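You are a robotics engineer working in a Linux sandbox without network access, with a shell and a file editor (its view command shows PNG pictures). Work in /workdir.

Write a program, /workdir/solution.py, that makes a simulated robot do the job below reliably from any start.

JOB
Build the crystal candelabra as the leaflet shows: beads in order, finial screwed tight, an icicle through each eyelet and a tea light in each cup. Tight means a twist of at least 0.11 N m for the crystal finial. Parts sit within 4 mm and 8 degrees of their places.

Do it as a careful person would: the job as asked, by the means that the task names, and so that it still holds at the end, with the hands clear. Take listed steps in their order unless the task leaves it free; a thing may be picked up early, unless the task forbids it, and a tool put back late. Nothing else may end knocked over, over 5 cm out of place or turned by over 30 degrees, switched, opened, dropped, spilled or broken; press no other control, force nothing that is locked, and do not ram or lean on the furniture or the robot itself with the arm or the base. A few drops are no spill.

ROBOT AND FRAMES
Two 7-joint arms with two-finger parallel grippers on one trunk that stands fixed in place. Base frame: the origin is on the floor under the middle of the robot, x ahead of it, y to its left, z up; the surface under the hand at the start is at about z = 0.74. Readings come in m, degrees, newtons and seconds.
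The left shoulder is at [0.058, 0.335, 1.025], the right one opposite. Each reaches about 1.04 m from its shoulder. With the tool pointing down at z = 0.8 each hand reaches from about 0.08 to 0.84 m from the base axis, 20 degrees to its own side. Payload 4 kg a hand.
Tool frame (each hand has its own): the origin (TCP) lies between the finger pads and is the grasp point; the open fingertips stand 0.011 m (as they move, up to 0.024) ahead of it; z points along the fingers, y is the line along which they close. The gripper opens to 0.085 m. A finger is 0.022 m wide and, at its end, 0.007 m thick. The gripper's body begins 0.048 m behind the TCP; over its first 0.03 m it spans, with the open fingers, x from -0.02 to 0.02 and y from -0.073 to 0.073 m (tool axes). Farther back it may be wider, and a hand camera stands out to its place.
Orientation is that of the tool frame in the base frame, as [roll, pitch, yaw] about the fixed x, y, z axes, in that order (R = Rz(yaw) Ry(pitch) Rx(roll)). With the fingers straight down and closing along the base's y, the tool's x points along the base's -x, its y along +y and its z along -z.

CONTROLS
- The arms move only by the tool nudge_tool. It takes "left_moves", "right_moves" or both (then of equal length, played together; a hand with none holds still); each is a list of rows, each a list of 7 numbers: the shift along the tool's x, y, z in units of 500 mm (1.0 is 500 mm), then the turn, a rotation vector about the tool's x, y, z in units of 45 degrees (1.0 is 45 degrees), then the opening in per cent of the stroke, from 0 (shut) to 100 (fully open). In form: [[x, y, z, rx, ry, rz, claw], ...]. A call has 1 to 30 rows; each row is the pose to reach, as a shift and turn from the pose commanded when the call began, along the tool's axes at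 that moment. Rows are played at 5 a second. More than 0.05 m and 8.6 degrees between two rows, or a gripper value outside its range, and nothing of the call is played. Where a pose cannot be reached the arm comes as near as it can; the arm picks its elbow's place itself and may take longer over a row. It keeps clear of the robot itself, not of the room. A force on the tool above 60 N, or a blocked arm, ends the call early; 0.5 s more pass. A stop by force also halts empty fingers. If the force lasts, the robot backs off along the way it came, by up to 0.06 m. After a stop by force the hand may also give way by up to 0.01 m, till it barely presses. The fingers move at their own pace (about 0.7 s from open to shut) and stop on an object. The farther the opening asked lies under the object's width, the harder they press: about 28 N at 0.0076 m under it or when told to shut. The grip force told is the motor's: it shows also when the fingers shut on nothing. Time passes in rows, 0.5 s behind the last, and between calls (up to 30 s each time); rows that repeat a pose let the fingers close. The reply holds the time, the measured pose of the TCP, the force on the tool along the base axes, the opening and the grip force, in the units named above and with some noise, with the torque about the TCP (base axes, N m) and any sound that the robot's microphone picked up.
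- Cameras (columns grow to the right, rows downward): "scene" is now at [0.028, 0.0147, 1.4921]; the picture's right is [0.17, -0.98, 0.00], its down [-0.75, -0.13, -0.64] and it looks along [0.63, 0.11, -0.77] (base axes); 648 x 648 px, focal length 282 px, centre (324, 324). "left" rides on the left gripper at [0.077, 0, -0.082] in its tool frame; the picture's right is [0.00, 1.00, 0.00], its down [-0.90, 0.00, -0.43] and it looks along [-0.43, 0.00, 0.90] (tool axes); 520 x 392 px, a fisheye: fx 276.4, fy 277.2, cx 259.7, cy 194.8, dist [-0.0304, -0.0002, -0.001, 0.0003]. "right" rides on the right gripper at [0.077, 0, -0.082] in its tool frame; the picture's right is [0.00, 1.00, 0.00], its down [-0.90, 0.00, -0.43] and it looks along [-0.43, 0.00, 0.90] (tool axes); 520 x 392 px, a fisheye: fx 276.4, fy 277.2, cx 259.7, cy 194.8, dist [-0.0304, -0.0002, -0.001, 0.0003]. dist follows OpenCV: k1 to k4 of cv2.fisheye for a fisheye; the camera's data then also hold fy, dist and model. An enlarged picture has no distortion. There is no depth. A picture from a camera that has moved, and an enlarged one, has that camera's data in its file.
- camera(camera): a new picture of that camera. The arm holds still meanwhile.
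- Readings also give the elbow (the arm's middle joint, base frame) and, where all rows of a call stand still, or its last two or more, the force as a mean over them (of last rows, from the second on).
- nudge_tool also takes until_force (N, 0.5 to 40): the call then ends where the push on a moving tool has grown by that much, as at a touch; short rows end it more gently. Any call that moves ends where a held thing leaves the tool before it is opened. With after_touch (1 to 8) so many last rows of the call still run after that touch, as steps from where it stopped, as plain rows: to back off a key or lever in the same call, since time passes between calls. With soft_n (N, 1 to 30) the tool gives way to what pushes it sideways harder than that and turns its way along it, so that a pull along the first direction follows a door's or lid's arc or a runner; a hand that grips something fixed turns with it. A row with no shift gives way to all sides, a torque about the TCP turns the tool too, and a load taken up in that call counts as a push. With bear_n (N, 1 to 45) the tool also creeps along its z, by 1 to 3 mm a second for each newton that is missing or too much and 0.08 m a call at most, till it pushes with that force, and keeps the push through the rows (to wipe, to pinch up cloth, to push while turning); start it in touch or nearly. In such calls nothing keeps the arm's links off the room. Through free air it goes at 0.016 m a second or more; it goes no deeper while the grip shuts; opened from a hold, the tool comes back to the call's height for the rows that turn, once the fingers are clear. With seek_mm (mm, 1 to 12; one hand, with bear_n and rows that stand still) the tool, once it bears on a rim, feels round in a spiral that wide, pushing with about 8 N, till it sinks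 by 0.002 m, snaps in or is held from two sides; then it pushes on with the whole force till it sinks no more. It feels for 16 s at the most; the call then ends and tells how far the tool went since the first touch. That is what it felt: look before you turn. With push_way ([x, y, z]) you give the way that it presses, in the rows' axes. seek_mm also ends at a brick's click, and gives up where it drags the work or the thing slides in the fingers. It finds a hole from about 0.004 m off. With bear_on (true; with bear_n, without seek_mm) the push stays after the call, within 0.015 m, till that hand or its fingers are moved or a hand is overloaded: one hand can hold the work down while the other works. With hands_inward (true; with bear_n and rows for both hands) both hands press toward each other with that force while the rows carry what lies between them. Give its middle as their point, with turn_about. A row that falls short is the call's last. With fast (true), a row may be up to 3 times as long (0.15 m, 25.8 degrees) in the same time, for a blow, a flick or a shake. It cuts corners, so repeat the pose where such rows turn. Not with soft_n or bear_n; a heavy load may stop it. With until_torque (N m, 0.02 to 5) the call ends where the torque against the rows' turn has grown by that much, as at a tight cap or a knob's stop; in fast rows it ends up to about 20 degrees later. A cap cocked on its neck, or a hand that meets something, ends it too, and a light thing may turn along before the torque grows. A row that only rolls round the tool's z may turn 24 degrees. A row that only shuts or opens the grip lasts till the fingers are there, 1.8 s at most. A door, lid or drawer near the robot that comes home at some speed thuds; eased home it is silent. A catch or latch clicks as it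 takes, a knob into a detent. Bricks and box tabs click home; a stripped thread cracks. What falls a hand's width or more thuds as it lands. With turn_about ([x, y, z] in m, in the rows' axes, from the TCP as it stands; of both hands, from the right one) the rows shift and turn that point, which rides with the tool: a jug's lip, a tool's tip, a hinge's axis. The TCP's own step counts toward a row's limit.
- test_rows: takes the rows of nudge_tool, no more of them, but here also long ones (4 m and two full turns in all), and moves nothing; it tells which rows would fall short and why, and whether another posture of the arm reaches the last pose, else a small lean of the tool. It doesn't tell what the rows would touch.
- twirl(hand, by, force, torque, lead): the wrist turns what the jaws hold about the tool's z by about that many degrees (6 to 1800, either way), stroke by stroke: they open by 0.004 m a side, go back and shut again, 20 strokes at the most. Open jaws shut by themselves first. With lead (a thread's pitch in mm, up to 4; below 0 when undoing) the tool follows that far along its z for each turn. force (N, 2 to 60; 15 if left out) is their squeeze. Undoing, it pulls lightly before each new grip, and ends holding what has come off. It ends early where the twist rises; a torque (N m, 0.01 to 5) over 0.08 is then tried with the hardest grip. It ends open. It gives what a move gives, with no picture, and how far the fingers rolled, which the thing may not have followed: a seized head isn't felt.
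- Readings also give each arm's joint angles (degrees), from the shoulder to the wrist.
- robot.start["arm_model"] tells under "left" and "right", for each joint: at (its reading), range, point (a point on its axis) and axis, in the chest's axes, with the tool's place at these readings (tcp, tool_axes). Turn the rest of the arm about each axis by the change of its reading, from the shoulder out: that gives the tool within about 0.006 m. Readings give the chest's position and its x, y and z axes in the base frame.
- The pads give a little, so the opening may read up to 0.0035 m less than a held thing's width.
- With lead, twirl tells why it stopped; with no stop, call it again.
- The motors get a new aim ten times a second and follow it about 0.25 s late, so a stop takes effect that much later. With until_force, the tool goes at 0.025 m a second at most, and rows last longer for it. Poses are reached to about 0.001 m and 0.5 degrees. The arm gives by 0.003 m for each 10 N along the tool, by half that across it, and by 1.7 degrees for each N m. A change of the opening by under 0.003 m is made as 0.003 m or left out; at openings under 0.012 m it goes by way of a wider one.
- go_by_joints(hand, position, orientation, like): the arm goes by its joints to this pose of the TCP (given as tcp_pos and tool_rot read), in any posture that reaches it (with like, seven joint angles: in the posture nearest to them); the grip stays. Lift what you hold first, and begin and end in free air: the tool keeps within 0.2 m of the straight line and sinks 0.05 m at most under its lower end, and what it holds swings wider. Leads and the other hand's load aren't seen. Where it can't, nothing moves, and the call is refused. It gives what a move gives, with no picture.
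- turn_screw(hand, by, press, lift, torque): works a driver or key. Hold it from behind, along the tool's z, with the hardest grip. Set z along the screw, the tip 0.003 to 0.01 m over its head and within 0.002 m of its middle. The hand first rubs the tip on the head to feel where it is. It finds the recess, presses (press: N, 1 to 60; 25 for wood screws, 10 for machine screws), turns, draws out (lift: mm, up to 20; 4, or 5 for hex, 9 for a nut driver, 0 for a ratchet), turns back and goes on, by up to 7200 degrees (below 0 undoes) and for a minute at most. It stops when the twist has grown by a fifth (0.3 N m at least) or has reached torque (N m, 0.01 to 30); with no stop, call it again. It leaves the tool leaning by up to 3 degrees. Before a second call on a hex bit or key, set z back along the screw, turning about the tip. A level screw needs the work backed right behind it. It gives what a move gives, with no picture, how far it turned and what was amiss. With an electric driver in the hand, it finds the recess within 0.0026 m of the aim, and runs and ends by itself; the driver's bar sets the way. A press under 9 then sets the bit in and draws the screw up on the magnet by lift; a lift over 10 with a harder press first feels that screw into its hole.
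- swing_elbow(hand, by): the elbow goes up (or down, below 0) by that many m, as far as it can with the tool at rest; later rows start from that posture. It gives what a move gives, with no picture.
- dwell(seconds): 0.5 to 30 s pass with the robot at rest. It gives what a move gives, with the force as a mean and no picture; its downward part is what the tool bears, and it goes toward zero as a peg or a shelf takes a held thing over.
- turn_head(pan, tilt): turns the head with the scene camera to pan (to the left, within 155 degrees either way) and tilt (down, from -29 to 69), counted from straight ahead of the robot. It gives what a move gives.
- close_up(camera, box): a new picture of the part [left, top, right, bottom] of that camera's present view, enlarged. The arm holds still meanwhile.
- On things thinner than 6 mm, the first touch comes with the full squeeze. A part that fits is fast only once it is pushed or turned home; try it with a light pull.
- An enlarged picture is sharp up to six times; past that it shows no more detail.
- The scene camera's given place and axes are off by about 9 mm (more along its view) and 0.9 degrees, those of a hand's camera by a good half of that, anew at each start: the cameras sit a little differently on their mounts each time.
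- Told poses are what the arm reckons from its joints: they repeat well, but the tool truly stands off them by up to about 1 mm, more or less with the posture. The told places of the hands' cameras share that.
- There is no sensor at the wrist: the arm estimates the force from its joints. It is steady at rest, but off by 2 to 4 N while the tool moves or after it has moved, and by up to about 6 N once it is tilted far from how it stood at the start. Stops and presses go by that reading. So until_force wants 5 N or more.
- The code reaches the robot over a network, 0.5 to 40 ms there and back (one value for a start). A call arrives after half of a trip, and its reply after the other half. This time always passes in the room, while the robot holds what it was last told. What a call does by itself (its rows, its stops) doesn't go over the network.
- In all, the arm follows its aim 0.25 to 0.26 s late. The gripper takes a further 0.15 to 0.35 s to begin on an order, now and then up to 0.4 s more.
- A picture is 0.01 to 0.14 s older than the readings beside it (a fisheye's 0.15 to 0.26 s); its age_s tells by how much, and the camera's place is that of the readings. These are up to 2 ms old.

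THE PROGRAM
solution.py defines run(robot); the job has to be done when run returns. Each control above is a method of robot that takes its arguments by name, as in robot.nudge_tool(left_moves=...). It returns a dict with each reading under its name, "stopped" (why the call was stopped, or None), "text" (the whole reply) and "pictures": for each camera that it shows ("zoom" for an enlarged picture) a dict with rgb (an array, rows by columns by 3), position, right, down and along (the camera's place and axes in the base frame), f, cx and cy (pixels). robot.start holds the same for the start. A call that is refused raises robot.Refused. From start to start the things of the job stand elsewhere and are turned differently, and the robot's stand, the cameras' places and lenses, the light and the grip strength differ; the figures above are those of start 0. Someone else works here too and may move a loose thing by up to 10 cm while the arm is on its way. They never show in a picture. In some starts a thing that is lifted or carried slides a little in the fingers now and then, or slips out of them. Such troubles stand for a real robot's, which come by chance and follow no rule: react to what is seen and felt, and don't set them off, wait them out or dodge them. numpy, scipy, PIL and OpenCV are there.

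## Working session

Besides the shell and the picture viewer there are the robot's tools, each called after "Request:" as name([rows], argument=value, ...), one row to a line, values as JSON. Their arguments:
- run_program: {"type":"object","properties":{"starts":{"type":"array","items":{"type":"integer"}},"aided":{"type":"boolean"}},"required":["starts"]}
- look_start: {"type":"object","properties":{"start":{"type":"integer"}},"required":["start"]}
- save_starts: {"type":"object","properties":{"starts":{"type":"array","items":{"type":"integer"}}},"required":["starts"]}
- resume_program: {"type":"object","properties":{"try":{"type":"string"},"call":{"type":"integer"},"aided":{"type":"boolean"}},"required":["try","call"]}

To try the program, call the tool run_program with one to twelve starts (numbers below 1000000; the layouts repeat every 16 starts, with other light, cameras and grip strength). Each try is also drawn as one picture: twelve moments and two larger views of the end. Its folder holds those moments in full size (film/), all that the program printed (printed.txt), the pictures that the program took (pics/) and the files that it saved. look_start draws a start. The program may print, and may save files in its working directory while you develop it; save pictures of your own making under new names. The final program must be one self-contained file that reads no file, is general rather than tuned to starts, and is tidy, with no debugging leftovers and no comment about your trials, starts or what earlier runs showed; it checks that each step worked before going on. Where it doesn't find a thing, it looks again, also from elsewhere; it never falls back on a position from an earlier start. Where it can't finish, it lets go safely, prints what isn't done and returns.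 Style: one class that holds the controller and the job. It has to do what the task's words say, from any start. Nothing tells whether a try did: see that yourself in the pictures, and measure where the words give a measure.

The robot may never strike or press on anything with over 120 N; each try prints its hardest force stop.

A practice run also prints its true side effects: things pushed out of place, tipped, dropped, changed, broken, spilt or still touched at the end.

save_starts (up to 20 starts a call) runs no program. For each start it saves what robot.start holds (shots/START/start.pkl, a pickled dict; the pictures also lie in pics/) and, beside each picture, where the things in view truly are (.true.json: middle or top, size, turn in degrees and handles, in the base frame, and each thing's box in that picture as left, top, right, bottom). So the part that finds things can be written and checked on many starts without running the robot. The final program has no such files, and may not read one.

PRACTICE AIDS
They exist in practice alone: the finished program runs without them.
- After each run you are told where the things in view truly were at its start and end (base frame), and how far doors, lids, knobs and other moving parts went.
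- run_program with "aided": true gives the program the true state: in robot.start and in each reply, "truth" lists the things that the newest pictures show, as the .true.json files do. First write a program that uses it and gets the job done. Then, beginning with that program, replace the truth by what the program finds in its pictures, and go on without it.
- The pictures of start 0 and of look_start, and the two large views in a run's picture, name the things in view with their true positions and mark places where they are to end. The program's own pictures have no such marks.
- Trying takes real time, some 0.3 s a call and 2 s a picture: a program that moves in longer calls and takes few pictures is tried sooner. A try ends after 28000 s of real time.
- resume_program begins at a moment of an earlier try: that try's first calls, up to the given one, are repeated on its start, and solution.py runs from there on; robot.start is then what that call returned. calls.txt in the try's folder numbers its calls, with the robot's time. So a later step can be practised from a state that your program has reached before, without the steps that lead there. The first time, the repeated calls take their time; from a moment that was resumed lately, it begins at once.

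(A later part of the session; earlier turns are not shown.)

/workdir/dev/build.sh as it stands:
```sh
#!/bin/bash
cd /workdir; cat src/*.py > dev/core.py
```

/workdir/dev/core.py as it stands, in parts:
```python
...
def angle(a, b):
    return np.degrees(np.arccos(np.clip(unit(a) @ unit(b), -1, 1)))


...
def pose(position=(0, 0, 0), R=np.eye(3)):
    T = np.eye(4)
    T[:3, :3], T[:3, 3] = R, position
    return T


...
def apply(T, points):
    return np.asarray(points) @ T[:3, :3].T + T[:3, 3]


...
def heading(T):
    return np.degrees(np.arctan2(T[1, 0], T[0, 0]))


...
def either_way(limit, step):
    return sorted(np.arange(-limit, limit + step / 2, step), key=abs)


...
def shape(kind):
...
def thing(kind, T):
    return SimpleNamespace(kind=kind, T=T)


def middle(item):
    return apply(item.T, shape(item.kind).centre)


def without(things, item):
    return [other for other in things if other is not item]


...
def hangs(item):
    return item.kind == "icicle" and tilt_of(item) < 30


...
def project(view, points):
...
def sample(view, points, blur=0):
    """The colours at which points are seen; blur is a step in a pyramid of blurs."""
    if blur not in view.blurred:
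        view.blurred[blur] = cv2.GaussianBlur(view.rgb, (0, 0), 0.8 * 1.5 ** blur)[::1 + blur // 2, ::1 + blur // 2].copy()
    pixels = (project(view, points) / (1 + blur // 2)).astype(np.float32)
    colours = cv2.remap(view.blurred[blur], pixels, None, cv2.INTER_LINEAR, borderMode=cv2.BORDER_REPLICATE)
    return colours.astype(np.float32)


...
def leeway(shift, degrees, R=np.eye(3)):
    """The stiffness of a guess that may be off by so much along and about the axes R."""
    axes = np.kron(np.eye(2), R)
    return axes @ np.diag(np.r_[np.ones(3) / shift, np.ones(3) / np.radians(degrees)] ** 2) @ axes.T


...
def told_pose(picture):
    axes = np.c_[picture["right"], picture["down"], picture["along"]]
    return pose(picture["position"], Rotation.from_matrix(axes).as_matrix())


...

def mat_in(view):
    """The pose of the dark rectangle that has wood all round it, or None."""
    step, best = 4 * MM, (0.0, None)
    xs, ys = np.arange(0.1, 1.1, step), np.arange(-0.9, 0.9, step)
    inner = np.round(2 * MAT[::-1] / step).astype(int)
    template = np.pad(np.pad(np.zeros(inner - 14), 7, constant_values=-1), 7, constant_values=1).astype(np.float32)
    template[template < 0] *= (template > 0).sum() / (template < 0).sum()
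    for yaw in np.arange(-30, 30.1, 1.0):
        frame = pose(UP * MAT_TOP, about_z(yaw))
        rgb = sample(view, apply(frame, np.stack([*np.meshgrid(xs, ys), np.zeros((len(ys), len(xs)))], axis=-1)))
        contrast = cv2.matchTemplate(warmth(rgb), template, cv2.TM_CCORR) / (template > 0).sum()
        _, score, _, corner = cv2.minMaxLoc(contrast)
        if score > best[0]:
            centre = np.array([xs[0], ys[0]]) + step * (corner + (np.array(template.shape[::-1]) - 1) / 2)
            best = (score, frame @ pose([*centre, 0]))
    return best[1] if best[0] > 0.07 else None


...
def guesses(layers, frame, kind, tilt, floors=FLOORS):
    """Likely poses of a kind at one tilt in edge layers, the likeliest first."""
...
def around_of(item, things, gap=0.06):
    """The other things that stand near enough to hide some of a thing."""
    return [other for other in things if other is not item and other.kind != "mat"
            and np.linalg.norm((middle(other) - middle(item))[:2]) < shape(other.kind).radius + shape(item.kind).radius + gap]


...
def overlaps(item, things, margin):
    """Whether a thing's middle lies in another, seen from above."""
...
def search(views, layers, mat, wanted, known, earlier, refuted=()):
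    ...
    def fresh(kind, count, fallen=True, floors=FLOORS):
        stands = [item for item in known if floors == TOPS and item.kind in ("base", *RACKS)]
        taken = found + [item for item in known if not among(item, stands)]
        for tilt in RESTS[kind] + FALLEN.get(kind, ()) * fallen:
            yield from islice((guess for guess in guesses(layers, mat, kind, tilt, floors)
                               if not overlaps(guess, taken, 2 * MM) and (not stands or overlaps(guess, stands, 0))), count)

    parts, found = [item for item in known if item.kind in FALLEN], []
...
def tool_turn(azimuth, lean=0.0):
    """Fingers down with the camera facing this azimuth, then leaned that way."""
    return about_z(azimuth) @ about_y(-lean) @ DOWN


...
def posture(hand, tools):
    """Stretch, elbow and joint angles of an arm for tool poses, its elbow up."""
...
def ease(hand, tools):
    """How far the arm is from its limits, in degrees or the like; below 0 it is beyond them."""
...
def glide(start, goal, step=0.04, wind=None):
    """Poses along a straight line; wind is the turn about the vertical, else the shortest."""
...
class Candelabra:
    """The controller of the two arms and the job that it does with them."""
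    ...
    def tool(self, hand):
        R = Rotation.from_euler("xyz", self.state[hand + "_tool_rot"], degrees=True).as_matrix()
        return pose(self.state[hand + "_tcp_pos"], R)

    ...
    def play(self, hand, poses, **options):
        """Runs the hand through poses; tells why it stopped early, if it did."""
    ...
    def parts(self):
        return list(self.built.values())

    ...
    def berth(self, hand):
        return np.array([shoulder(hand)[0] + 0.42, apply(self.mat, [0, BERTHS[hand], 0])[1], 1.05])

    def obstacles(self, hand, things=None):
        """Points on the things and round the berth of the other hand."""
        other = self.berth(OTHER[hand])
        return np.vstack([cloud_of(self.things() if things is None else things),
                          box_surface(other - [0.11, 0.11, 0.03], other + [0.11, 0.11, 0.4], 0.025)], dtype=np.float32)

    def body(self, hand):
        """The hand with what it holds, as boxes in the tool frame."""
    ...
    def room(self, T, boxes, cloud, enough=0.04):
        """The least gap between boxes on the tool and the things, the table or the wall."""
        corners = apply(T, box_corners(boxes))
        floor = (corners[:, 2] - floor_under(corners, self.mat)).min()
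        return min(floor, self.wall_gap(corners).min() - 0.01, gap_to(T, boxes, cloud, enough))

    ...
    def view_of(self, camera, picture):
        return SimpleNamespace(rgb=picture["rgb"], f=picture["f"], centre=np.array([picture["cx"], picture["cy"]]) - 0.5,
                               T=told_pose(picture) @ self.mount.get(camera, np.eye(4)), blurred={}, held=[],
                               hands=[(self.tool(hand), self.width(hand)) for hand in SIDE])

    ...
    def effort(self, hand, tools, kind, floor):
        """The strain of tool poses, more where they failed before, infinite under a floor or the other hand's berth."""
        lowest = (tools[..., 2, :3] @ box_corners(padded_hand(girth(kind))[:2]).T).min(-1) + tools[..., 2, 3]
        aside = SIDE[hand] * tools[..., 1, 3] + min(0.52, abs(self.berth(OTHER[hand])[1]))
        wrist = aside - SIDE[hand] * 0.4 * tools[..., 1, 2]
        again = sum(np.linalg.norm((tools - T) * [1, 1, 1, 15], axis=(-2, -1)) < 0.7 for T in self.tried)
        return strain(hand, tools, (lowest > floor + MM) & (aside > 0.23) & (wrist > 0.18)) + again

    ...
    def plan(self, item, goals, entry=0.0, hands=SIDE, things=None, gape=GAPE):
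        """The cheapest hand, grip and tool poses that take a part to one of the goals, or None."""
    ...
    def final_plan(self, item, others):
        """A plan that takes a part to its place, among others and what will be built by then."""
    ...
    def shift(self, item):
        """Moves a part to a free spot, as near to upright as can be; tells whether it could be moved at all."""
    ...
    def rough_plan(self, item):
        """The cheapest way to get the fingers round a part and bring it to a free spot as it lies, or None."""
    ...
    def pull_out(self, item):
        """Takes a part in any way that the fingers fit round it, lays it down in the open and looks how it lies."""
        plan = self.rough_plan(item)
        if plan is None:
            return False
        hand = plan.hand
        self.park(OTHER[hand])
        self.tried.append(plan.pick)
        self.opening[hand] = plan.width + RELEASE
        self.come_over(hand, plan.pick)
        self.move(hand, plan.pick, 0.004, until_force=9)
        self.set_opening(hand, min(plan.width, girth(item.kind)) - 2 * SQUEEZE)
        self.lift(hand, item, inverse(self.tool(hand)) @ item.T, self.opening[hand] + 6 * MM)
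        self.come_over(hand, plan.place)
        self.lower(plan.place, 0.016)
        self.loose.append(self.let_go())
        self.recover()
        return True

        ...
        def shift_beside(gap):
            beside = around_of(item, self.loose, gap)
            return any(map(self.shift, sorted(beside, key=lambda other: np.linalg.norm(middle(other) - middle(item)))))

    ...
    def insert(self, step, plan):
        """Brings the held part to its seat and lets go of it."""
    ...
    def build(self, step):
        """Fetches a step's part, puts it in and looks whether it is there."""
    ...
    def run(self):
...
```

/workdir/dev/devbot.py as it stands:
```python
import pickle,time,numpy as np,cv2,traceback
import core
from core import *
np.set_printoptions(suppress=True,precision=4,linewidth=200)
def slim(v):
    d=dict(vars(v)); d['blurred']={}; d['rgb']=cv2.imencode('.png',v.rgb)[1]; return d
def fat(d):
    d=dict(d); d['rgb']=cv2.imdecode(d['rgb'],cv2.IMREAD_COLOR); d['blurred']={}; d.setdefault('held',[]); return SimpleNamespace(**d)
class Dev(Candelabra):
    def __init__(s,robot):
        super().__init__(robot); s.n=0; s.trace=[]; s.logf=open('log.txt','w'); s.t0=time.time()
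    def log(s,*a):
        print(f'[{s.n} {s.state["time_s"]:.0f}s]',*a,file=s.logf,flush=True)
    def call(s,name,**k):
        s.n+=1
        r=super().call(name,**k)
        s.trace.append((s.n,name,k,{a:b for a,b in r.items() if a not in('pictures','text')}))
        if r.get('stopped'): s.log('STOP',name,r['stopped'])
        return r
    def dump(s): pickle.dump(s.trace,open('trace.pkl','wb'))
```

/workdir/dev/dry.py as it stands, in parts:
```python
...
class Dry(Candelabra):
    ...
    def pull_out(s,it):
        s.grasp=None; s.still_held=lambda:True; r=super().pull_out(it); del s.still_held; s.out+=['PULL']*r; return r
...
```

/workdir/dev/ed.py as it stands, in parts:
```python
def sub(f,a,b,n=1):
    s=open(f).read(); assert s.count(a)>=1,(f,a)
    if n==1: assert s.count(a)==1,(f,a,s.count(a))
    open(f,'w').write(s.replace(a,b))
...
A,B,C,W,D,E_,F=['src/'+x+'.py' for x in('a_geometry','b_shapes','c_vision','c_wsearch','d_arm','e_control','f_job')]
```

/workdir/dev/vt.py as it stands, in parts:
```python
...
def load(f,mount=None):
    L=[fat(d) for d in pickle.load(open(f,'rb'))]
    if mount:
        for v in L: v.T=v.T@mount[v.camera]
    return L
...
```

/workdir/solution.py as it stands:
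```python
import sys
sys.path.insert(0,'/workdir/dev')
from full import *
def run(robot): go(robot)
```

```bash
cd /workdir && cat dev/ed.py; cat > dev/final.sh <<'E'
#!/bin/bash
cd /workdir; bash dev/build.sh; { cat dev/core.py; printf '\n\ndef run(robot):\n    Candelabra(robot).run()\n'; } > solution.py
E
cat > dev/lint.py <<'E'
import ast,re,collections
s=open('/workdir/dev/core.py').read(); t=ast.parse(s)
names=collections.Counter(re.findall(r'[A-Za-z_]\w*',re.sub(r'""".*?"""|#[^\n]*','',s,flags=re.S)))
for n in ast.walk(t):
    if isinstance(n,(ast.FunctionDef,ast.ClassDef)) and names[n.name]<2: print('unused',n.name)
    if isinstance(n,ast.Name) and isinstance(n.ctx,ast.Store) and names[n.id]<2: print('unused var',n.id)
    if isinstance(n,ast.alias) and names[(n.asname or n.name)]<2: print('unused import',n.name)
    if isinstance(n,ast.FunctionDef):
        used={x.id for x in ast.walk(n) if isinstance(x,ast.Name) and isinstance(x.ctx,ast.Load)}
        for a in n.args.args:
            if a.arg not in used and a.arg not in('self','_'): print('unused arg',n.name,a.arg)
        for x in ast.walk(n):
            if isinstance(x,ast.Name) and isinstance(x.ctx,ast.Store) and x.id not in used and x.id!='_': print('unused local',n.name,x.id)
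for i,l in enumerate(s.split('\n'),1):
    if len(l)>120: print(i,len(l),l.strip()[:150])
    if l.rstrip()!=l: print('trail',i)
for m in re.finditer(r'\n{4,}',s): print('blank',s[:m.start()].count('\n'))
E
python dev/lint.py
```

```text
def sub(f,a,b,n=1):
    s=open(f).read(); assert s.count(a)>=1,(f,a)
    if n==1: assert s.count(a)==1,(f,a,s.count(a))
    open(f,'w').write(s.replace(a,b))
def between(f,a,b,new):
    s=open(f).read(); i=s.index(a); j=s.index(b,i) if b else len(s); open(f,'w').write(s[:i]+new+s[j:])
A,B,C,W,D,E_,F=['src/'+x+'.py' for x in('a_geometry','b_shapes','c_vision','c_wsearch','d_arm','e_control','f_job')]
unused Candelabra
unused run
310 123 view.blurred[blur] = cv2.GaussianBlur(view.rgb, (0, 0), 0.8 * 1.5 ** blur)[::1 + blur // 2, ::1 + blur // 2].copy()
633 126 eye = max(ways, key=lambda eye: min([30, *(angle(ways[eye], way) for _, way in chosen)]) - 0.5 * angle(ways[eye], UP))
651 126 and np.linalg.norm((middle(other) - middle(item))[:2]) < shape(other.kind).radius + shape(item.kind).radius + gap]
680 122 probes = np.array([apply(T, UP * z) + np.outer(either_way(2 * MM, 0.5 * MM), axis) for T in poses for z in (MM, -MM)])
748 124 if not overlaps(guess, taken, 2 * MM) and (not stands or overlaps(guess, stands, 0))), count)
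816 122 return [fit(thing("leaflet", T), views, (), 8 * MM, 2 * MM, leeway([0.002, 0.03, 0.002], [0.1, 0.1, 0.5], T[:3, :3]))]
965 121 cost = 2 * max(0.0, 1 - hold) + abs(inside @ x) / inside.sum() / (15 * MM) + abs(pitch) / 90 + abs(lift) / 20
1277 121 return SimpleNamespace(rgb=picture["rgb"], f=picture["f"], centre=np.array([picture["cx"], picture["cy"]]) - 0.5,
1470 125 own = np.array([grip.cost + (drop / 0.035) ** 2 + (entry and grip.pitch > 30) for grip, drop in zip(options, drops)])
1478 124 place_costs = self.effort(hand, places, kind, MAT_TOP) + 0.3 * (hand in self.parked) + 0.7 * self.failures[hand]
1551 122 """Goals that lay a part on the mat at a tilt, turned so that it can be taken to further goals or to its place."""
1556 128 plan = self.plan(laid, further, things=others + self.parts()) if len(further) else self.final_plan(laid, others)
1643 125 """Brings the held part to a height over a seat, as it truly sits in the fingers; gives the tool pose at the seat."""
1758 121 if not (self.shift(item) or shift_beside(0.03) or not hangs(item) and self.pull_out(item) or shift_beside(0.06)):
1894 126 self.play(held.hand, glide(self.tool(held.hand), lifted, 0.01) + glide(lifted, held.source, 0.003), until_force=6)
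blank 509
```

```bash
cd /workdir && rm -rf /tmp/src_before && cp -r src /tmp/src_before && cat > /tmp/e1.py <<'E'
import sys; sys.path.insert(0,'dev')
from ed import *
sub(C,'''    if blur not in view.blurred:
        view.blurred[blur] = cv2.GaussianBlur(view.rgb, (0, 0), 0.8 * 1.5 ** blur)[::1 + blur // 2, ::1 + blur // 2].copy()
    pixels = (project(view, points) / (1 + blur // 2)).astype(np.float32)
''','''    stride = 1 + blur // 2
    if blur not in view.blurred:
        view.blurred[blur] = cv2.GaussianBlur(view.rgb, (0, 0), 0.8 * 1.5 ** blur)[::stride, ::stride].copy()
    pixels = (project(view, points) / stride).astype(np.float32)
''')
sub(C,'\n\n\n\ndef mat_in','\n\n\ndef mat_in')
sub(W,'''        eye = max(ways, key=lambda eye: min([30, *(angle(ways[eye], way) for _, way in chosen)]) - 0.5 * angle(ways[eye], UP))
''','''        eye = max(ways, key=lambda eye: min([30, *(angle(ways[eye], way) for _, way in chosen)])
                  - 0.5 * angle(ways[eye], UP))
''')
sub(W,'''    return [other for other in things if other is not item and other.kind != "mat"
            and np.linalg.norm((middle(other) - middle(item))[:2]) < shape(other.kind).radius + shape(item.kind).radius + gap]
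''','''    reach = shape(item.kind).radius + gap
    return [other for other in without(things, item)
            if np.linalg.norm((middle(other) - middle(item))[:2]) < shape(other.kind).radius + reach]
''')
sub(W,'''    probes = np.array([apply(T, UP * z) + np.outer(either_way(2 * MM, 0.5 * MM), axis) for T in poses for z in (MM, -MM)])
''','''    across = np.outer(either_way(2 * MM, 0.5 * MM), axis)
    probes = np.array([apply(T, UP * z) + across for T in poses for z in (MM, -MM)])
''')
sub(W,'''            yield from islice((guess for guess in guesses(layers, mat, kind, tilt, floors)
                               if not overlaps(guess, taken, 2 * MM) and (not stands or overlaps(guess, stands, 0))), count)
''','''            free = (guess for guess in guesses(layers, mat, kind, tilt, floors) if not overlaps(guess, taken, 2 * MM))
            yield from islice((guess for guess in free if not stands or overlaps(guess, stands, 0)), count)
''')
sub(W,'''    return [fit(thing("leaflet", T), views, (), 8 * MM, 2 * MM, leeway([0.002, 0.03, 0.002], [0.1, 0.1, 0.5], T[:3, :3]))]
''','''    stiffness = leeway([0.002, 0.03, 0.002], [0.1, 0.1, 0.5], T[:3, :3])
    return [fit(thing("leaflet", T), views, (), 8 * MM, 2 * MM, stiffness)]
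''')
sub(D,'''            cost = 2 * max(0.0, 1 - hold) + abs(inside @ x) / inside.sum() / (15 * MM) + abs(pitch) / 90 + abs(lift) / 20
''','''            off_middle = abs(inside @ x) / inside.sum()
            cost = 2 * max(0.0, 1 - hold) + off_middle / (15 * MM) + abs(pitch) / 90 + abs(lift) / 20
''')
sub(E_,'''        return SimpleNamespace(rgb=picture["rgb"], f=picture["f"], centre=np.array([picture["cx"], picture["cy"]]) - 0.5,
                               T=told_pose(picture) @ self.mount.get(camera, np.eye(4)), blurred={}, held=[],
''','''        return SimpleNamespace(rgb=picture["rgb"], blurred={}, held=[], f=picture["f"],
                               centre=np.array([picture["cx"], picture["cy"]]) - 0.5,
                               T=told_pose(picture) @ self.mount.get(camera, np.eye(4)),
''')
sub(F,'''        own = np.array([grip.cost + (drop / 0.035) ** 2 + (entry and grip.pitch > 30) for grip, drop in zip(options, drops)])
''','''        own = np.array([grip.cost + (drop / 0.035) ** 2 + (entry and grip.pitch > 30)
                        for grip, drop in zip(options, drops)])
''')
sub(F,'''            place_costs = self.effort(hand, places, kind, MAT_TOP) + 0.3 * (hand in self.parked) + 0.7 * self.failures[hand]
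''','''            reluctance = 0.3 * (hand in self.parked) + 0.7 * self.failures[hand]
            place_costs = self.effort(hand, places, kind, MAT_TOP) + reluctance
''')
sub(F,'''"""Goals that lay a part on the mat at a tilt, turned so that it can be taken to further goals or to its place."""''','''"""Goals that lay a part on the mat at a tilt, from where it can be taken to further goals or to its place."""''')
sub(F,'''                plan = self.plan(laid, further, things=others + self.parts()) if len(further) else self.final_plan(laid, others)
''','''                plan = (self.plan(laid, further, things=others + self.parts()) if len(further)
                        else self.final_plan(laid, others))
''')
sub(F,'''"""Brings the held part to a height over a seat, as it truly sits in the fingers; gives the tool pose at the seat."""''','''"""Brings the held part, as it truly sits in the fingers, over a seat; gives the tool pose at the seat."""''')
sub(F,'''        if not (self.shift(item) or shift_beside(0.03) or not hangs(item) and self.pull_out(item) or shift_beside(0.06)):
''','''        if not (self.shift(item) or shift_beside(0.03) or self.pull_out(item) or shift_beside(0.06)):
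''')
sub(F,'''        plan = self.rough_plan(item)
        if plan is None:''','''        plan = None if hangs(item) else self.rough_plan(item)
        if plan is None:''')
sub(F,'''            self.play(held.hand, glide(self.tool(held.hand), lifted, 0.01) + glide(lifted, held.source, 0.003), until_force=6)
''','''            path = glide(self.tool(held.hand), lifted, 0.01) + glide(lifted, held.source, 0.003)
            self.play(held.hand, path, until_force=6)
''')
sub(B,'}\n\n\nBLOCKS','}\nBLOCKS')
E
python /tmp/e1.py; grep -n '"mat"' src/*.py; bash dev/final.sh; python dev/lint.py; tail -8 solution.py; timeout 500 python dev/dry.py 3 | tail -3 | cut -c1-200
```

```text
src/b_shapes.py:92:BLOCKS = {"mat": ((-160, 160), (-380, 380), (-8, 0)), "leaflet": ((0, 6), (-210, 210), (0, 310)),
src/e_control.py:347:        self.mat = fit(thing("mat", self.mat), views, (), 12 * MM, 1.5 * MM,
unused Candelabra
unused run
            with suppress(*setbacks):
                action()
        undone = [step.kind for step in self.steps_left()] + ["tightening the finial"] * (not self.tight)
        print("Not done: " + ", ".join(undone) if undone else "The candelabra is built.")


def run(robot):
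    Candelabra(robot).run()
3 cpu 21 robot 979s calls 538 looks 180 >foot:r0 2.1 | foot:l-36(36,36)d50 7.0 | bead:l24(24,24)d10 2.7 | spacer:r0d52 4.0 | ball:r12(12,12)d31 2.1 | spacer:l12(12,12)d1 2.4 | crown:l0 1.6 | bead:r-12
```

Request:
run_program(starts=[64,65,68,69,70,72])

```text
start 64: the program ran to its end; ended at 1599 s after 1213 calls; force stops 0; side effects: none; picture: runs/024_start64/film.png
truly, at the start (base frame, m): candelabra base middle [0.586, 0.063, 0.84], turned -88.0 degrees; silver stem foot middle [0.73, 0.079, 0.76], turned 65.0 degrees; teal crystal bead middle [0.432, -0.058, 0.762], turned -127.0 degrees; rhinestone spacer middle [0.649, -0.032, 0.753], turned 116.0 degrees; clear crystal ball middle [0.729, -0.246, 0.767], turned 61.0 degrees; rhinestone spacer middle [0.411, 0.073, 0.753], turned 153.0 degrees; candelabra crown middle [0.614, 0.319, 0.757], turned -88.0 degrees; teal crystal bead middle [0.665, -0.304, 0.762], turned -38.0 degrees; crystal peg cup middle [0.406, -0.186, 0.757], turned 114.0 degrees; gold tea light middle [0.383, 0.277, 0.764], turned -176.0 degrees; teal icicle middle [0.555, 0.175, 0.787], turned -88.0 degrees; crystal peg cup middle [0.574, -0.215, 0.765], turned 150.0 degrees; gold tea light middle [0.471, 0.258, 0.767], turned 94.0 degrees; teal icicle middle [0.597, 0.176, 0.787], turned -88.0 degrees; crystal peg cup middle [0.569, -0.111, 0.765], turned 148.0 degrees; gold tea light middle [0.433, 0.503, 0.759], turned 141.0 degrees
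truly, at the end (base frame, m): candelabra base middle [0.586, 0.063, 0.84], turned -89.0 degrees; silver stem foot middle [0.587, 0.063, 0.774], turned -159.0 degrees; teal crystal bead middle [0.587, 0.063, 0.905], turned -58.0 degrees; rhinestone spacer middle [0.586, 0.063, 0.82], turned 135.0 degrees; clear crystal ball middle [0.586, 0.063, 0.844], turned 95.0 degrees; rhinestone spacer middle [0.587, 0.063, 0.868], turned -164.0 degrees; candelabra crown middle [0.586, 0.063, 0.882], turned -89.0 degrees; teal crystal bead middle [0.587, 0.063, 0.801], turned 35.0 degrees; crystal peg cup middle [0.509, 0.062, 0.893], turned -155.0 degrees; gold tea light middle [0.588, -0.015, 0.92], turned -102.0 degrees; teal icicle middle [0.533, 0.007, 0.865], turned -112.0 degrees; crystal peg cup middle [0.585, 0.141, 0.893], turned 112.0 degrees; gold tea light middle [0.665, 0.064, 0.92], turned 93.0 degrees; teal icicle middle [0.642, 0.008, 0.865], turned -45.0 degrees; crystal peg cup middle [0.665, 0.064, 0.893], turned -112.0 degrees; gold tea light middle [0.585, 0.141, 0.92], turned 105.0 degrees
Looking again: the foot slipped out
Looking again: the cup is not where it was
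The candelabra is built.

start 65: the program ran to its end; ended at 1305 s after 933 calls; force stops 0; side effects: none; picture: runs/024_start65/film.png
truly, at the start (base frame, m): candelabra base middle [0.62, -0.063, 0.84], turned -94.0 degrees; silver stem foot middle [0.659, -0.283, 0.761], turned 12.0 degrees; teal crystal bead middle [0.688, -0.422, 0.762], turned 37.0 degrees; rhinestone spacer middle [0.751, -0.051, 0.753], turned 104.0 degrees; clear crystal ball middle [0.71, -0.358, 0.767], turned 154.0 degrees; rhinestone spacer middle [0.436, -0.39, 0.753], turned 29.0 degrees; candelabra crown middle [0.678, 0.259, 0.757], turned 166.0 degrees; teal crystal bead middle [0.578, -0.244, 0.762], turned 8.0 degrees; crystal peg cup middle [0.434, -0.223, 0.765], turned -149.0 degrees; gold tea light middle [0.518, 0.028, 0.767], turned -98.0 degrees; teal icicle middle [0.6, 0.051, 0.787], turned -94.0 degrees; crystal peg cup middle [0.462, -0.329, 0.762], turned -44.0 degrees; gold tea light middle [0.519, 0.082, 0.767], turned -100.0 degrees; teal icicle middle [0.642, 0.048, 0.787], turned -94.0 degrees; crystal peg cup middle [0.47, -0.103, 0.765], turned 175.0 degrees; gold tea light middle [0.517, 0.338, 0.764], turned -136.0 degrees
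truly, at the end (base frame, m): candelabra base middle [0.62, -0.064, 0.84], turned -94.0 degrees; silver stem foot middle [0.62, -0.063, 0.774], turned 161.0 degrees; teal crystal bead middle [0.62, -0.064, 0.801], turned 74.0 degrees; rhinestone spacer middle [0.619, -0.064, 0.82], turned 128.0 degrees; clear crystal ball middle [0.62, -0.064, 0.844], turned 180.0 degrees; rhinestone spacer middle [0.62, -0.064, 0.868], turned 75.0 degrees; candelabra crown middle [0.62, -0.064, 0.882], turned 86.0 degrees; teal crystal bead middle [0.62, -0.063, 0.905], turned 27.0 degrees; crystal peg cup middle [0.543, -0.058, 0.893], turned -119.0 degrees; gold tea light middle [0.615, -0.14, 0.92], turned -108.0 degrees; teal icicle middle [0.57, -0.005, 0.865], turned -89.0 degrees; crystal peg cup middle [0.614, -0.141, 0.893], turned -126.0 degrees; gold tea light middle [0.698, -0.069, 0.92], turned -24.0 degrees; teal icicle middle [0.561, -0.115, 0.865], turned -106.0 degrees; crystal peg cup middle [0.626, 0.014, 0.893], turned -165.0 degrees; gold tea light middle [0.625, 0.014, 0.92], turned 171.0 degrees
The candelabra is built.

start 68: the program ran to its end; ended at 6 s after 4 calls; force stops 0; side effects: none; picture: runs/024_start68/film.png
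truly, at the start (base frame, m): candelabra base middle [0.497, 0.143, 0.84], turned -77.0 degrees; silver stem foot middle [0.58, 0.208, 0.761], turned -169.0 degrees; teal crystal bead middle [0.581, -0.108, 0.762], turned -150.0 degrees; rhinestone spacer middle [0.617, 0.105, 0.753], turned 64.0 degrees; clear crystal ball middle [0.778, -0.126, 0.759], turned -140.0 degrees; rhinestone spacer middle [0.404, 0.102, 0.753], turned -104.0 degrees; candelabra crown middle [0.455, 0.426, 0.757], turned -94.0 degrees; teal crystal bead middle [0.563, -0.041, 0.762], turned -125.0 degrees; crystal peg cup middle [0.489, -0.048, 0.765], turned -7.0 degrees; gold tea light middle [0.308, 0.384, 0.767], turned -62.0 degrees; teal icicle middle [0.444, 0.247, 0.787], turned -77.0 degrees; crystal peg cup middle [0.366, 0.094, 0.765], turned 104.0 degrees; gold tea light middle [0.25, 0.486, 0.765], turned -145.0 degrees; teal icicle middle [0.485, 0.256, 0.787], turned -77.0 degrees; crystal peg cup middle [0.419, -0.222, 0.765], turned -150.0 degrees; gold tea light middle [0.277, 0.228, 0.764], turned 26.0 degrees
truly, at the end (base frame, m): candelabra base middle [0.497, 0.143, 0.84], turned -77.0 degrees; silver stem foot middle [0.58, 0.208, 0.761], turned -169.0 degrees; teal crystal bead middle [0.581, -0.108, 0.762], turned -150.0 degrees; rhinestone spacer middle [0.617, 0.105, 0.753], turned 64.0 degrees; clear crystal ball middle [0.778, -0.126, 0.759], turned -140.0 degrees; rhinestone spacer middle [0.404, 0.102, 0.753], turned -104.0 degrees; candelabra crown middle [0.455, 0.426, 0.757], turned -94.0 degrees; teal crystal bead middle [0.563, -0.041, 0.762], turned -125.0 degrees; crystal peg cup middle [0.489, -0.048, 0.765], turned -7.0 degrees; gold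 tea light middle [0.308, 0.384, 0.767], turned -62.0 degrees; teal icicle middle [0.444, 0.247, 0.787], turned -77.0 degrees; crystal peg cup middle [0.366, 0.094, 0.765], turned 104.0 degrees; gold tea light middle [0.25, 0.486, 0.765], turned -145.0 degrees; teal icicle middle [0.485, 0.256, 0.787], turned -77.0 degrees; crystal peg cup middle [0.419, -0.222, 0.765], turned -150.0 degrees; gold tea light middle [0.277, 0.228, 0.764], turned 26.0 degrees
Looking again: no clear way for the left hand
Looking again: no clear way for the left hand
Looking again: no clear way for the left hand
Looking again: no clear way for the left hand
Looking again: no clear way for the left hand
Looking again: no clear way for the left hand
Looking again: no clear way for the left hand
Looking again: no clear way for the left hand
Not done: foot, bead, spacer, ball, spacer, crown, bead, finial, icicle, icicle, icicle, icicle, cup, cup, cup, cup, light, light, light, light, tightening the finial

start 69: the program ran to its end; ended at 1559 s after 1248 calls; force stops 0; side effects: none; picture: runs/024_start69/film.png
truly, at the start (base frame, m): candelabra base middle [0.636, -0.023, 0.84], turned -84.0 degrees; silver stem foot middle [0.742, -0.048, 0.761], turned 98.0 degrees; teal crystal bead middle [0.445, -0.238, 0.762], turned -6.0 degrees; rhinestone spacer middle [0.737, 0.017, 0.753], turned -119.0 degrees; clear crystal ball middle [0.685, -0.267, 0.767], turned -166.0 degrees; rhinestone spacer middle [0.708, -0.387, 0.753], turned -14.0 degrees; candelabra crown middle [0.628, 0.241, 0.757], turned -86.0 degrees; teal crystal bead middle [0.434, -0.029, 0.762], turned 171.0 degrees; crystal peg cup middle [0.489, -0.382, 0.765], turned -41.0 degrees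; gold tea light middle [0.446, 0.203, 0.767], turned -60.0 degrees; teal icicle middle [0.574, 0.096, 0.787], turned -86.0 degrees; crystal peg cup middle [0.583, -0.203, 0.762], turned -166.0 degrees; gold tea light middle [0.41, 0.322, 0.767], turned 174.0 degrees; teal icicle middle [0.616, 0.098, 0.787], turned -86.0 degrees; crystal peg cup middle [0.444, -0.14, 0.765], turned -11.0 degrees; gold tea light middle [0.479, 0.367, 0.765], turned -163.0 degrees
truly, at the end (base frame, m): candelabra base middle [0.636, -0.022, 0.84], turned -84.0 degrees; silver stem foot middle [0.636, -0.022, 0.774], turned 138.0 degrees; teal crystal bead middle [0.636, -0.023, 0.905], turned -101.0 degrees; rhinestone spacer middle [0.635, -0.023, 0.868], turned -120.0 degrees; clear crystal ball middle [0.636, -0.022, 0.844], turned -152.0 degrees; rhinestone spacer middle [0.636, -0.022, 0.82], turned 18.0 degrees; candelabra crown middle [0.636, -0.023, 0.882], turned -85.0 degrees; teal crystal bead middle [0.636, -0.022, 0.801], turned 150.0 degrees; crystal peg cup middle [0.558, -0.029, 0.893], turned 3.0 degrees; gold tea light middle [0.629, 0.056, 0.92], turned -68.0 degrees; teal icicle middle [0.686, 0.037, 0.865], turned -32.0 degrees; crystal peg cup middle [0.714, -0.016, 0.893], turned 177.0 degrees; gold tea light middle [0.642, -0.101, 0.92], turned -13.0 degrees; teal icicle middle [0.577, 0.027, 0.865], turned -87.0 degrees; crystal peg cup middle [0.643, -0.1, 0.893], turned -1.0 degrees; gold tea light middle [0.559, -0.029, 0.92], turned 121.0 degrees
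Looking again: the crown slipped out
Looking again: the cup slipped out
Looking again: the cup slipped out
The candelabra is built.

start 70: the program ran to its end; ended at 1782 s after 1541 calls; force stops 0; side effects: none; picture: runs/024_start70/film.png
truly, at the start (base frame, m): candelabra base middle [0.525, -0.005, 0.84], turned 111.0 degrees; silver stem foot middle [0.6, -0.218, 0.761], turned 147.0 degrees; teal crystal bead middle [0.516, -0.111, 0.762], turned -94.0 degrees; rhinestone spacer middle [0.604, -0.139, 0.753], turned 72.0 degrees; clear crystal ball middle [0.68, -0.287, 0.759], turned 180.0 degrees; rhinestone spacer middle [0.333, -0.182, 0.753], turned 145.0 degrees; candelabra crown middle [0.555, 0.257, 0.757], turned -94.0 degrees; teal crystal bead middle [0.44, -0.241, 0.762], turned 85.0 degrees; crystal peg cup middle [0.327, 0.049, 0.765], turned -3.0 degrees; gold tea light middle [0.321, 0.138, 0.765], turned -71.0 degrees; teal icicle middle [0.481, 0.12, 0.787], turned -94.0 degrees; crystal peg cup middle [0.482, -0.182, 0.765], turned 172.0 degrees; gold tea light middle [0.417, 0.111, 0.767], turned -130.0 degrees; teal icicle middle [0.523, 0.117, 0.787], turned -94.0 degrees; crystal peg cup middle [0.29, -0.3, 0.757], turned 10.0 degrees; gold tea light middle [0.327, 0.307, 0.764], turned 44.0 degrees
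truly, at the end (base frame, m): candelabra base middle [0.525, -0.003, 0.84], turned 111.0 degrees; silver stem foot middle [0.525, -0.003, 0.774], turned 153.0 degrees; teal crystal bead middle [0.524, -0.003, 0.801], turned -73.0 degrees; rhinestone spacer middle [0.525, -0.003, 0.82], turned 75.0 degrees; clear crystal ball middle [0.525, -0.003, 0.844], turned -154.0 degrees; rhinestone spacer middle [0.525, -0.003, 0.868], turned 110.0 degrees; candelabra crown middle [0.525, -0.003, 0.882], turned -159.0 degrees; teal crystal bead middle [0.525, -0.003, 0.905], turned 117.0 degrees; crystal peg cup middle [0.554, -0.076, 0.893], turned -38.0 degrees; gold tea light middle [0.554, -0.075, 0.92], turned 34.0 degrees; teal icicle middle [0.557, 0.069, 0.865], turned -103.0 degrees; crystal peg cup middle [0.598, 0.025, 0.893], turned -141.0 degrees; gold tea light middle [0.599, 0.025, 0.92], turned -140.0 degrees; teal icicle middle [0.597, -0.035, 0.865], turned -81.0 degrees; crystal peg cup middle [0.452, -0.031, 0.893], turned 54.0 degrees; gold tea light middle [0.453, -0.031, 0.92], turned 105.0 degrees
Looking again: the spacer slipped out
Looking again: the place of the finial is not where it was
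Looking again: the cup is not where it was
Looking again: the cup slipped out
Looking again: the light slipped out
The candelabra is built.

start 72: the program ran to its end; ended at 1641 s after 1306 calls; force stops 0; side effects: none; picture: runs/024_start72/film.png
truly, at the start (base frame, m): candelabra base middle [0.566, 0.076, 0.84], turned -4.0 degrees; silver stem foot middle [0.696, -0.056, 0.761], turned 157.0 degrees; teal crystal bead middle [0.381, -0.057, 0.756], turned -74.0 degrees; rhinestone spacer middle [0.737, 0.051, 0.749], turned -16.0 degrees; clear crystal ball middle [0.753, -0.235, 0.767], turned -3.0 degrees; rhinestone spacer middle [0.454, -0.217, 0.753], turned 158.0 degrees; candelabra crown middle [0.568, 0.396, 0.757], turned 5.0 degrees; teal crystal bead middle [0.59, -0.164, 0.762], turned -35.0 degrees; crystal peg cup middle [0.591, -0.044, 0.765], turned -175.0 degrees; gold tea light middle [0.423, 0.497, 0.759], turned -22.0 degrees; teal icicle middle [0.54, 0.183, 0.787], turned -83.0 degrees; crystal peg cup middle [0.44, -0.138, 0.765], turned 169.0 degrees; gold tea light middle [0.368, 0.199, 0.764], turned 128.0 degrees; teal icicle middle [0.581, 0.188, 0.787], turned -83.0 degrees; crystal peg cup middle [0.636, -0.246, 0.765], turned -116.0 degrees; gold tea light middle [0.362, 0.421, 0.767], turned -166.0 degrees
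truly, at the end (base frame, m): candelabra base middle [0.566, 0.076, 0.84], turned -4.0 degrees; silver stem foot middle [0.565, 0.076, 0.774], turned 61.0 degrees; teal crystal bead middle [0.566, 0.075, 0.905], turned 87.0 degrees; rhinestone spacer middle [0.566, 0.075, 0.82], turned 12.0 degrees; clear crystal ball middle [0.567, 0.076, 0.844], turned 21.0 degrees; rhinestone spacer middle [0.565, 0.075, 0.868], turned -165.0 degrees; candelabra crown middle [0.566, 0.076, 0.882], turned -5.0 degrees; teal crystal bead middle [0.566, 0.076, 0.801], turned -1.0 degrees; crystal peg cup middle [0.559, -0.002, 0.893], turned 155.0 degrees; gold tea light middle [0.643, 0.069, 0.92], turned -41.0 degrees; teal icicle middle [0.616, 0.016, 0.865], turned -91.0 degrees; crystal peg cup middle [0.488, 0.083, 0.893], turned -169.0 degrees; gold tea light middle [0.559, -0.002, 0.92], turned 43.0 degrees; teal icicle middle [0.506, 0.026, 0.865], turned -107.0 degrees; crystal peg cup middle [0.573, 0.154, 0.893], turned -151.0 degrees; gold tea light middle [0.489, 0.083, 0.92], turned 176.0 degrees
Looking again: the bead slipped out
Looking again: the light slipped out
Looking again: the light slipped out
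The candelabra is built.
```

```bash
cd /workdir; cut -c1-260 runs/024_start68/calls.txt | head; ls runs/024_start68 runs/024_start68/pics; ls shots; cat dev/dry.py; cat dev/vt.py | head -70
```

```text
1 0.0 s camera
2 3.1 s go_by_joints
3 5.0 s nudge_tool
4 6.5 s nudge_tool
runs/024_start68:
calls.txt
film
film.png
pics
printed.txt
solution.py

runs/024_start68/pics:
000_left.json
000_left.png
000_right.json
000_right.png
000_scene.json
000_scene.png
001_scene.json
001_scene.png
0
1
10
11
12
13
14
15
19
2
21
3
35
37
4
5
6
7
8
9
# kinematic dry run of the planner on saved worlds
import sys,os; sys.path.insert(0,'/workdir/dev')
from devbot import *
def nofit(item,*a,**k): return SimpleNamespace(kind=item.kind,T=item.T.copy(),score=1,count=999)
core.fit=core.find_axis=core.find_lean=core.find_tip=nofit; core.tealness=lambda *a:1
class Refused(Exception): pass
class Dry(Candelabra):
    def __init__(s,n):
        st=pickle.load(open(f'/workdir/shots/{n%16}/start.pkl','rb'))
        super().__init__(SimpleNamespace(start=st,Refused=Refused)); vars(s).update(pickle.load(open(f'/workdir/dev/world{n}.pkl','rb'))); s.built=dict(enumerate(s.built)) if isinstance(s.built,list) else s.built; s.rows=0; s.calls=0; s.looks=0; s.grasp=None
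    def call(s,name,**k):
        s.calls+=1
        if name=='nudge_tool':
            h='left' if 'left_moves' in k else 'right'; T0=s.tool(h); j=s.state[h+'_joint angles'][6]; s.rows+=len(k[h+'_moves'])+2.5; prev=np.eye(4)
            for r in k[h+'_moves']:
                P=pose(np.array(r[:3])*.5,turn(np.radians(np.array(r[3:6])*45))); d=inverse(prev)@P; prev=P
                assert np.linalg.norm(d[:3,3])<.05 and np.degrees(np.linalg.norm(turn_vector(d[:3,:3])))<(24 if np.linalg.norm(d[:3,3])<1e-6 and d[2,2]>.99999 else 8.6),'row too long'
                T=T0@P; a=posture(h,T); j+=wrap(a.joints[6]-j)
            s.state[h+'_tcp_pos']=T[:3,3]; s.state[h+'_tool_rot']=Rotation.from_matrix(T[:3,:3]).as_euler('xyz',degrees=True)
            s.state[h+'_joint angles']=[*a.joints[:6],j]; s.state[h+'_elbow']=a.elbow; w=r[6]/100*STROKE
            s.state[h+'_grip_width']=w+SQUEEZE if s.grasp and h==s.grasp[0] and abs(w+SQUEEZE-girth(s.grasp[1]))<1e-4 else w
            s.state[h+"_gripper_force"]=20
        return dict(stopped='x' if name=='twirl' else None,text='')
    def stroke(s,hand,T,deg): s.move(hand,T); s.roll(hand,deg,PRESS); s.screwed+=deg; return s.screwed>2200
    def find_candelabra(s,*a): pass
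    def recover(s):
        it=s.loose[-1]
        if it.kind=='foot' and tilt_of(it)<60: it.T=pose([*middle(it)[:2],MAT_TOP])
    def pull_out(s,it):
        s.grasp=None; s.still_held=lambda:True; r=super().pull_out(it); del s.still_held; s.out+=['PULL']*r; return r
    def look(s,*a): s.looks+=1; return SimpleNamespace(hands=[(s.tool(h),s.width(h)) for h in SIDE])
    def take(s,item,goals,entry,plan):
        s.grasp=(plan.hand,item.kind); t0=tilt_of(item); p=super().take(item,goals,entry,plan)
        lean=lambda T:angle(T[:3,2],-UP)
        s.out.append(f"{'' if entry else '>'}{item.kind}{'' if t0<5 else f'@{t0:.0f}'}:"+('NONE' if p is None else f"{p.hand[0]}{p.grip.pitch}"+(f'({lean(p.pick):.0f},{lean(p.place):.0f})' if p.grip.pitch or t0>5 else '')+(f'd{p.drop*1e3:.0f}' if p.drop else '')+f' {p.cost:.1f}'))
        return p
if __name__=='__main__':
  core.print=lambda *a:None
  for n in map(int,sys.argv[1:]):
    c=Dry(n); c.out=[]; t=time.time()
    try:
        c.park('right'); c.park('left')
        for st in STEPS:
            c.build(st)
            if st.number==FINIAL: c.screw_tight()
    except Trouble as e: c.out.append('TROUBLE '+str(e))
    print(n,f'cpu {time.time()-t:.0f} robot {c.rows/5:.0f}s calls {c.calls} looks {c.looks}',' | '.join(c.out),flush=True)
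import sys,os; sys.path.insert(0,'/workdir/dev')
from devbot import *
def load(f,mount=None):
    L=[fat(d) for d in pickle.load(open(f,'rb'))]
    if mount:
        for v in L: v.T=v.T@mount[v.camera]
    return L
def draw(v,items,others=(),size=None,crop=None,col=(255,0,0)):
    k=2; im=cv2.resize(v.rgb,None,fx=k,fy=k,interpolation=cv2.INTER_CUBIC)
    for it in items:
        p,a=seen_outline(it,v,[o for o in others if o is not it])
        for q in project(v,p): cv2.circle(im,(int(round((q[0]+.5)*k*16-8)),int(round((q[1]+.5)*k*16-8))),26,col,-1,cv2.LINE_AA,4)
    if crop is not None:
        c=(project(v,crop[0])+.5)*k; r=v.f*crop[1]/np.linalg.norm(crop[0]-v.T[:3,3])*k
        im=cv2.warpAffine(im,np.array([[size/2/r,0,size/2-c[0]*size/2/r],[0,size/2/r,size/2-c[1]*size/2/r]]),(size,size),flags=cv2.INTER_LINEAR)
    return im if size is None else cv2.resize(im,(size,size),interpolation=cv2.INTER_AREA)
def sheet(ims,cols,out='m.jpg',labels=None):
    sz=ims[0].shape[0]; sw=ims[0].shape[1]; W=np.zeros(((len(ims)+cols-1)//cols*sz,cols*sw,3),np.uint8)
    for j,im in enumerate(ims):
        im=im.copy()
        if labels: cv2.putText(im,str(labels[j]),(3,12),0,.42,(255,255,0),1,cv2.LINE_AA)
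        W[j//cols*sz:j//cols*sz+sz,j%cols*sw:j%cols*sw+sw]=im
    cv2.imwrite(out,W[...,::-1],[1,90])
def tilt(it): return angle(it.T[:3,2],UP)
MOUNT=pickle.load(open('/workdir/dev/mounts.pkl','rb'))
def old(run,s=0):
    out=[]
    for e in pickle.load(open(f'/workdir/runs/{run}_start{s}/log.pkl','rb')):
        p=e['pic']; P=e['pose']
        v=SimpleNamespace(rgb=p['rgb'],f=p['f'],centre=np.array([p['cx'],p['cy']])-.5,T=told_pose(p)@MOUNT[s][e['hand']],blurred={},camera=e['hand'],hands=[],tag=e['tag'],pose=P,w=e['w'])
        out.append(v)
    return out
def ortho(v,O,ex,ey,xr,yr,size,grid=5,label=1):
    res=max(xr[1]-xr[0],yr[1]-yr[0])/size
    xs=xr[0]+(np.arange(size)+.5)*res; ys=yr[1]-(np.arange(size)+.5)*res
    X=O+(xs[None,:,None]*ex+ys[:,None,None]*ey)*MM
    im=cv2.remap(v.rgb,project(v,X).astype('f4'),None,cv2.INTER_CUBIC); o=im.copy()
    for g in np.arange(np.ceil(xr[0]/grid),xs[-1]/grid):
        c=int((g*grid-xr[0])/res); cv2.line(o,(c,0),(c,size),(255,0,0) if g==0 else (0,160,255),1)
        if g%label==0: cv2.putText(im,f'{g*grid:.0f}',(c-6,10),0,0.36,(255,0,0))
    for g in np.arange(np.ceil(ys[-1]/grid),yr[1]/grid):
        c=int((yr[1]-g*grid)/res); cv2.line(o,(0,c),(size,c),(255,0,0) if g==0 else (0,160,255),1)
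        if g%label==0: cv2.putText(im,f'{g*grid:.0f}',(0,c),0,0.36,(255,0,0))
    return cv2.addWeighted(im,0.75,o,0.25,0)
def tomo(pairs,rmax,zr,size=390,profile=None,at=(0,0),phis=None):
    res=max(rmax,zr[1]-zr[0])/size
    n=size//2; rs=(np.arange(n)+.5)*res*2; zs=zr[1]-(np.arange(n)+.5)*res*2
    acc=np.zeros((n,n)); cnt=0
    for v,T in pairs:
        g=cv2.GaussianBlur(np.sqrt(v.rgb.astype('f4')+8),(0,0),1.0); gx=cv2.Sobel(g,-1,1,0); gy=cv2.Sobel(g,-1,0,1)
        for ph in np.linspace(0,2*np.pi,60,endpoint=False):
            e=np.array([np.cos(ph),np.sin(ph),0]); t=np.array([-e[1],e[0],0])
            P=apply(T,(rs[None,:,None]*e+zs[:,None,None]*UP+[*at,0])*MM); q=project(v,P).astype('f4')
            c=P[n//2,n//4]; d=project(v,c+T[:3,:3]@t*MM)-project(v,c); w=np.linalg.norm(d); d/=w
            s=np.linalg.norm(cv2.remap(gx,q,None,1)*(-d[1])+cv2.remap(gy,q,None,1)*d[0],axis=-1)
            acc+=s/(s+2); cnt+=1
    acc/=cnt; im=cv2.applyColorMap(np.uint8(255*np.clip((acc-np.percentile(acc,20))/(acc.max()-np.percentile(acc,20)),0,1)),cv2.COLORMAP_INFERNO)[...,::-1]
    im=cv2.resize(np.ascontiguousarray(im),(size,size),interpolation=cv2.INTER_CUBIC); o=im.copy(); grid=2 if res*size<30 else 5
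    for g in np.arange(0,res*size,grid): c=int(g/res); cv2.line(o,(c,0),(c,size),(0,200,255)); cv2.putText(im,f'{g:.0f}',(c-5,size-3),0,.36,(0,255,255))
    for g in np.arange(np.ceil(zs[-1]/grid)*grid,zr[1],grid): c=int((zr[1]-g)/res); cv2.line(o,(0,c),(size,c),(0,200,255)); cv2.putText(im,f'{g:.0f}',(size-22,c),0,.36,(0,255,255))
    im=cv2.addWeighted(im,.8,o,.2,0)
    if profile is not None: cv2.polylines(im,[np.int32([[p[0]/res,(zr[1]-p[1])/res] for p in profile])],True,(0,255,0),1,cv2.LINE_AA)
    return im
def flat_fit(kind,T,vs,slack=2*MM,z=True):
    f=thing(kind,T)
    for k in range(2):
        f=fit(f,vs,slack=slack,upright=True,finest=.3*MM)
        if z: f.T[2,3]=T[2,3]
        slack=MM
    return f
```

Request:
save_starts(starts=[68])

```text
shots/68: start.pkl, pics/000_scene.true.json, pics/000_right.true.json, pics/000_left.true.json
```

```bash
cd /workdir && cat > /tmp/s68.py <<'E'
import sys; sys.path.insert(0,'dev')
from dry import *
st=pickle.load(open('shots/68/start.pkl','rb'))
for k,v in st.items():
    if k not in('pictures','text','arm_model'): print(k,v)
c=Candelabra(SimpleNamespace(start=st,Refused=Refused))
c.mat=mat_in(c.view_of('scene',st['pictures']['scene'])); print(c.mat[:3,3],heading(c.mat))
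for h in SIDE:
    T=c.tool(h); print(h,c.berth(h),ease(h,T),c.room(T,c.body(h),c.obstacles(h)),np.round(posture(h,T).joints))
    o=np.array([pose(c.berth(h),tool_turn(a)) for a in range(0,360,15)]); print(ease(h,o).round(),posture(h,o).joints[6].round())
E
python /tmp/s68.py
```

```text
stopped None
time_s 0.0
left_tcp_pos [0.4479, 0.3095, 1.0558]
left_tool_rot [179.8, 0.2, 179.9]
left_force [0.0, 0.0, 0.0]
left_torque [0.0, 0.0, 0.0]
left_grip_width 0.0852
left_gripper_force 0.1
left_joint angles [59.3, 25.2, 83.1, 93.8, -25.1, 83.4, -153.8]
left_elbow [0.1642, 0.1769, 1.4031]
right_tcp_pos [0.4463, -0.1108, 1.0735]
right_tool_rot [-180.0, 0.0, -180.0]
right_force [0.0, 0.0, 0.0]
right_torque [0.0, 0.0, 0.0]
right_grip_width 0.0852
right_gripper_force 0.0
right_joint angles [11.2, 20.6, -27.1, 78.4, 9.3, 83.2, 142.1]
right_elbow [0.204, -0.3081, 1.42]
chest position [0.0001, 0.0001, 1.0249]
chest axes [[1.0, 0.0003, 0.0], [-0.0003, 1.0, 0.0], [0.0, 0.0, 1.0]]
head pan, tilt [17.1, 58.2]
[0.4788 0.1215 0.748 ] 14.0
left [0.48   0.5484 1.05  ] -4.723244723311211 0.04 [-20.  12. -29.  92.   6.  77. 170.]
[ 6. -9. -6.  9. 24. 27. 27. 27. 27. 27. 27. 27. 27. 27. 27. 27. 27. 27. 27. 27. 27. 27. 27. 21.] [-159. -174.  171.  156.  141.  126.  111.   96.   81.   66.   51.   36.   21.    6.   -9.  -24.  -39.  -54.  -69.  -84.  -99. -114. -129. -144.]
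right [ 0.48   -0.2085  1.05  ] 9.092068973892708 0.04 [ 43.  19.  19.  79.  -6.  83. 156.]
[ -5. -10.   5.  20.  20.  20.  20.  20.  20.  20.  20.  20.  20.  20.  20.  20.  20.  20.  20.  20.  20.  20.  20.  10.] [ 170. -175. -160. -145. -130. -115. -100.  -85.  -70.  -55.  -40.  -25.  -10.    5.   20.   35.   50.   65.   80.   95.  110.  125.  140.  155.]
```

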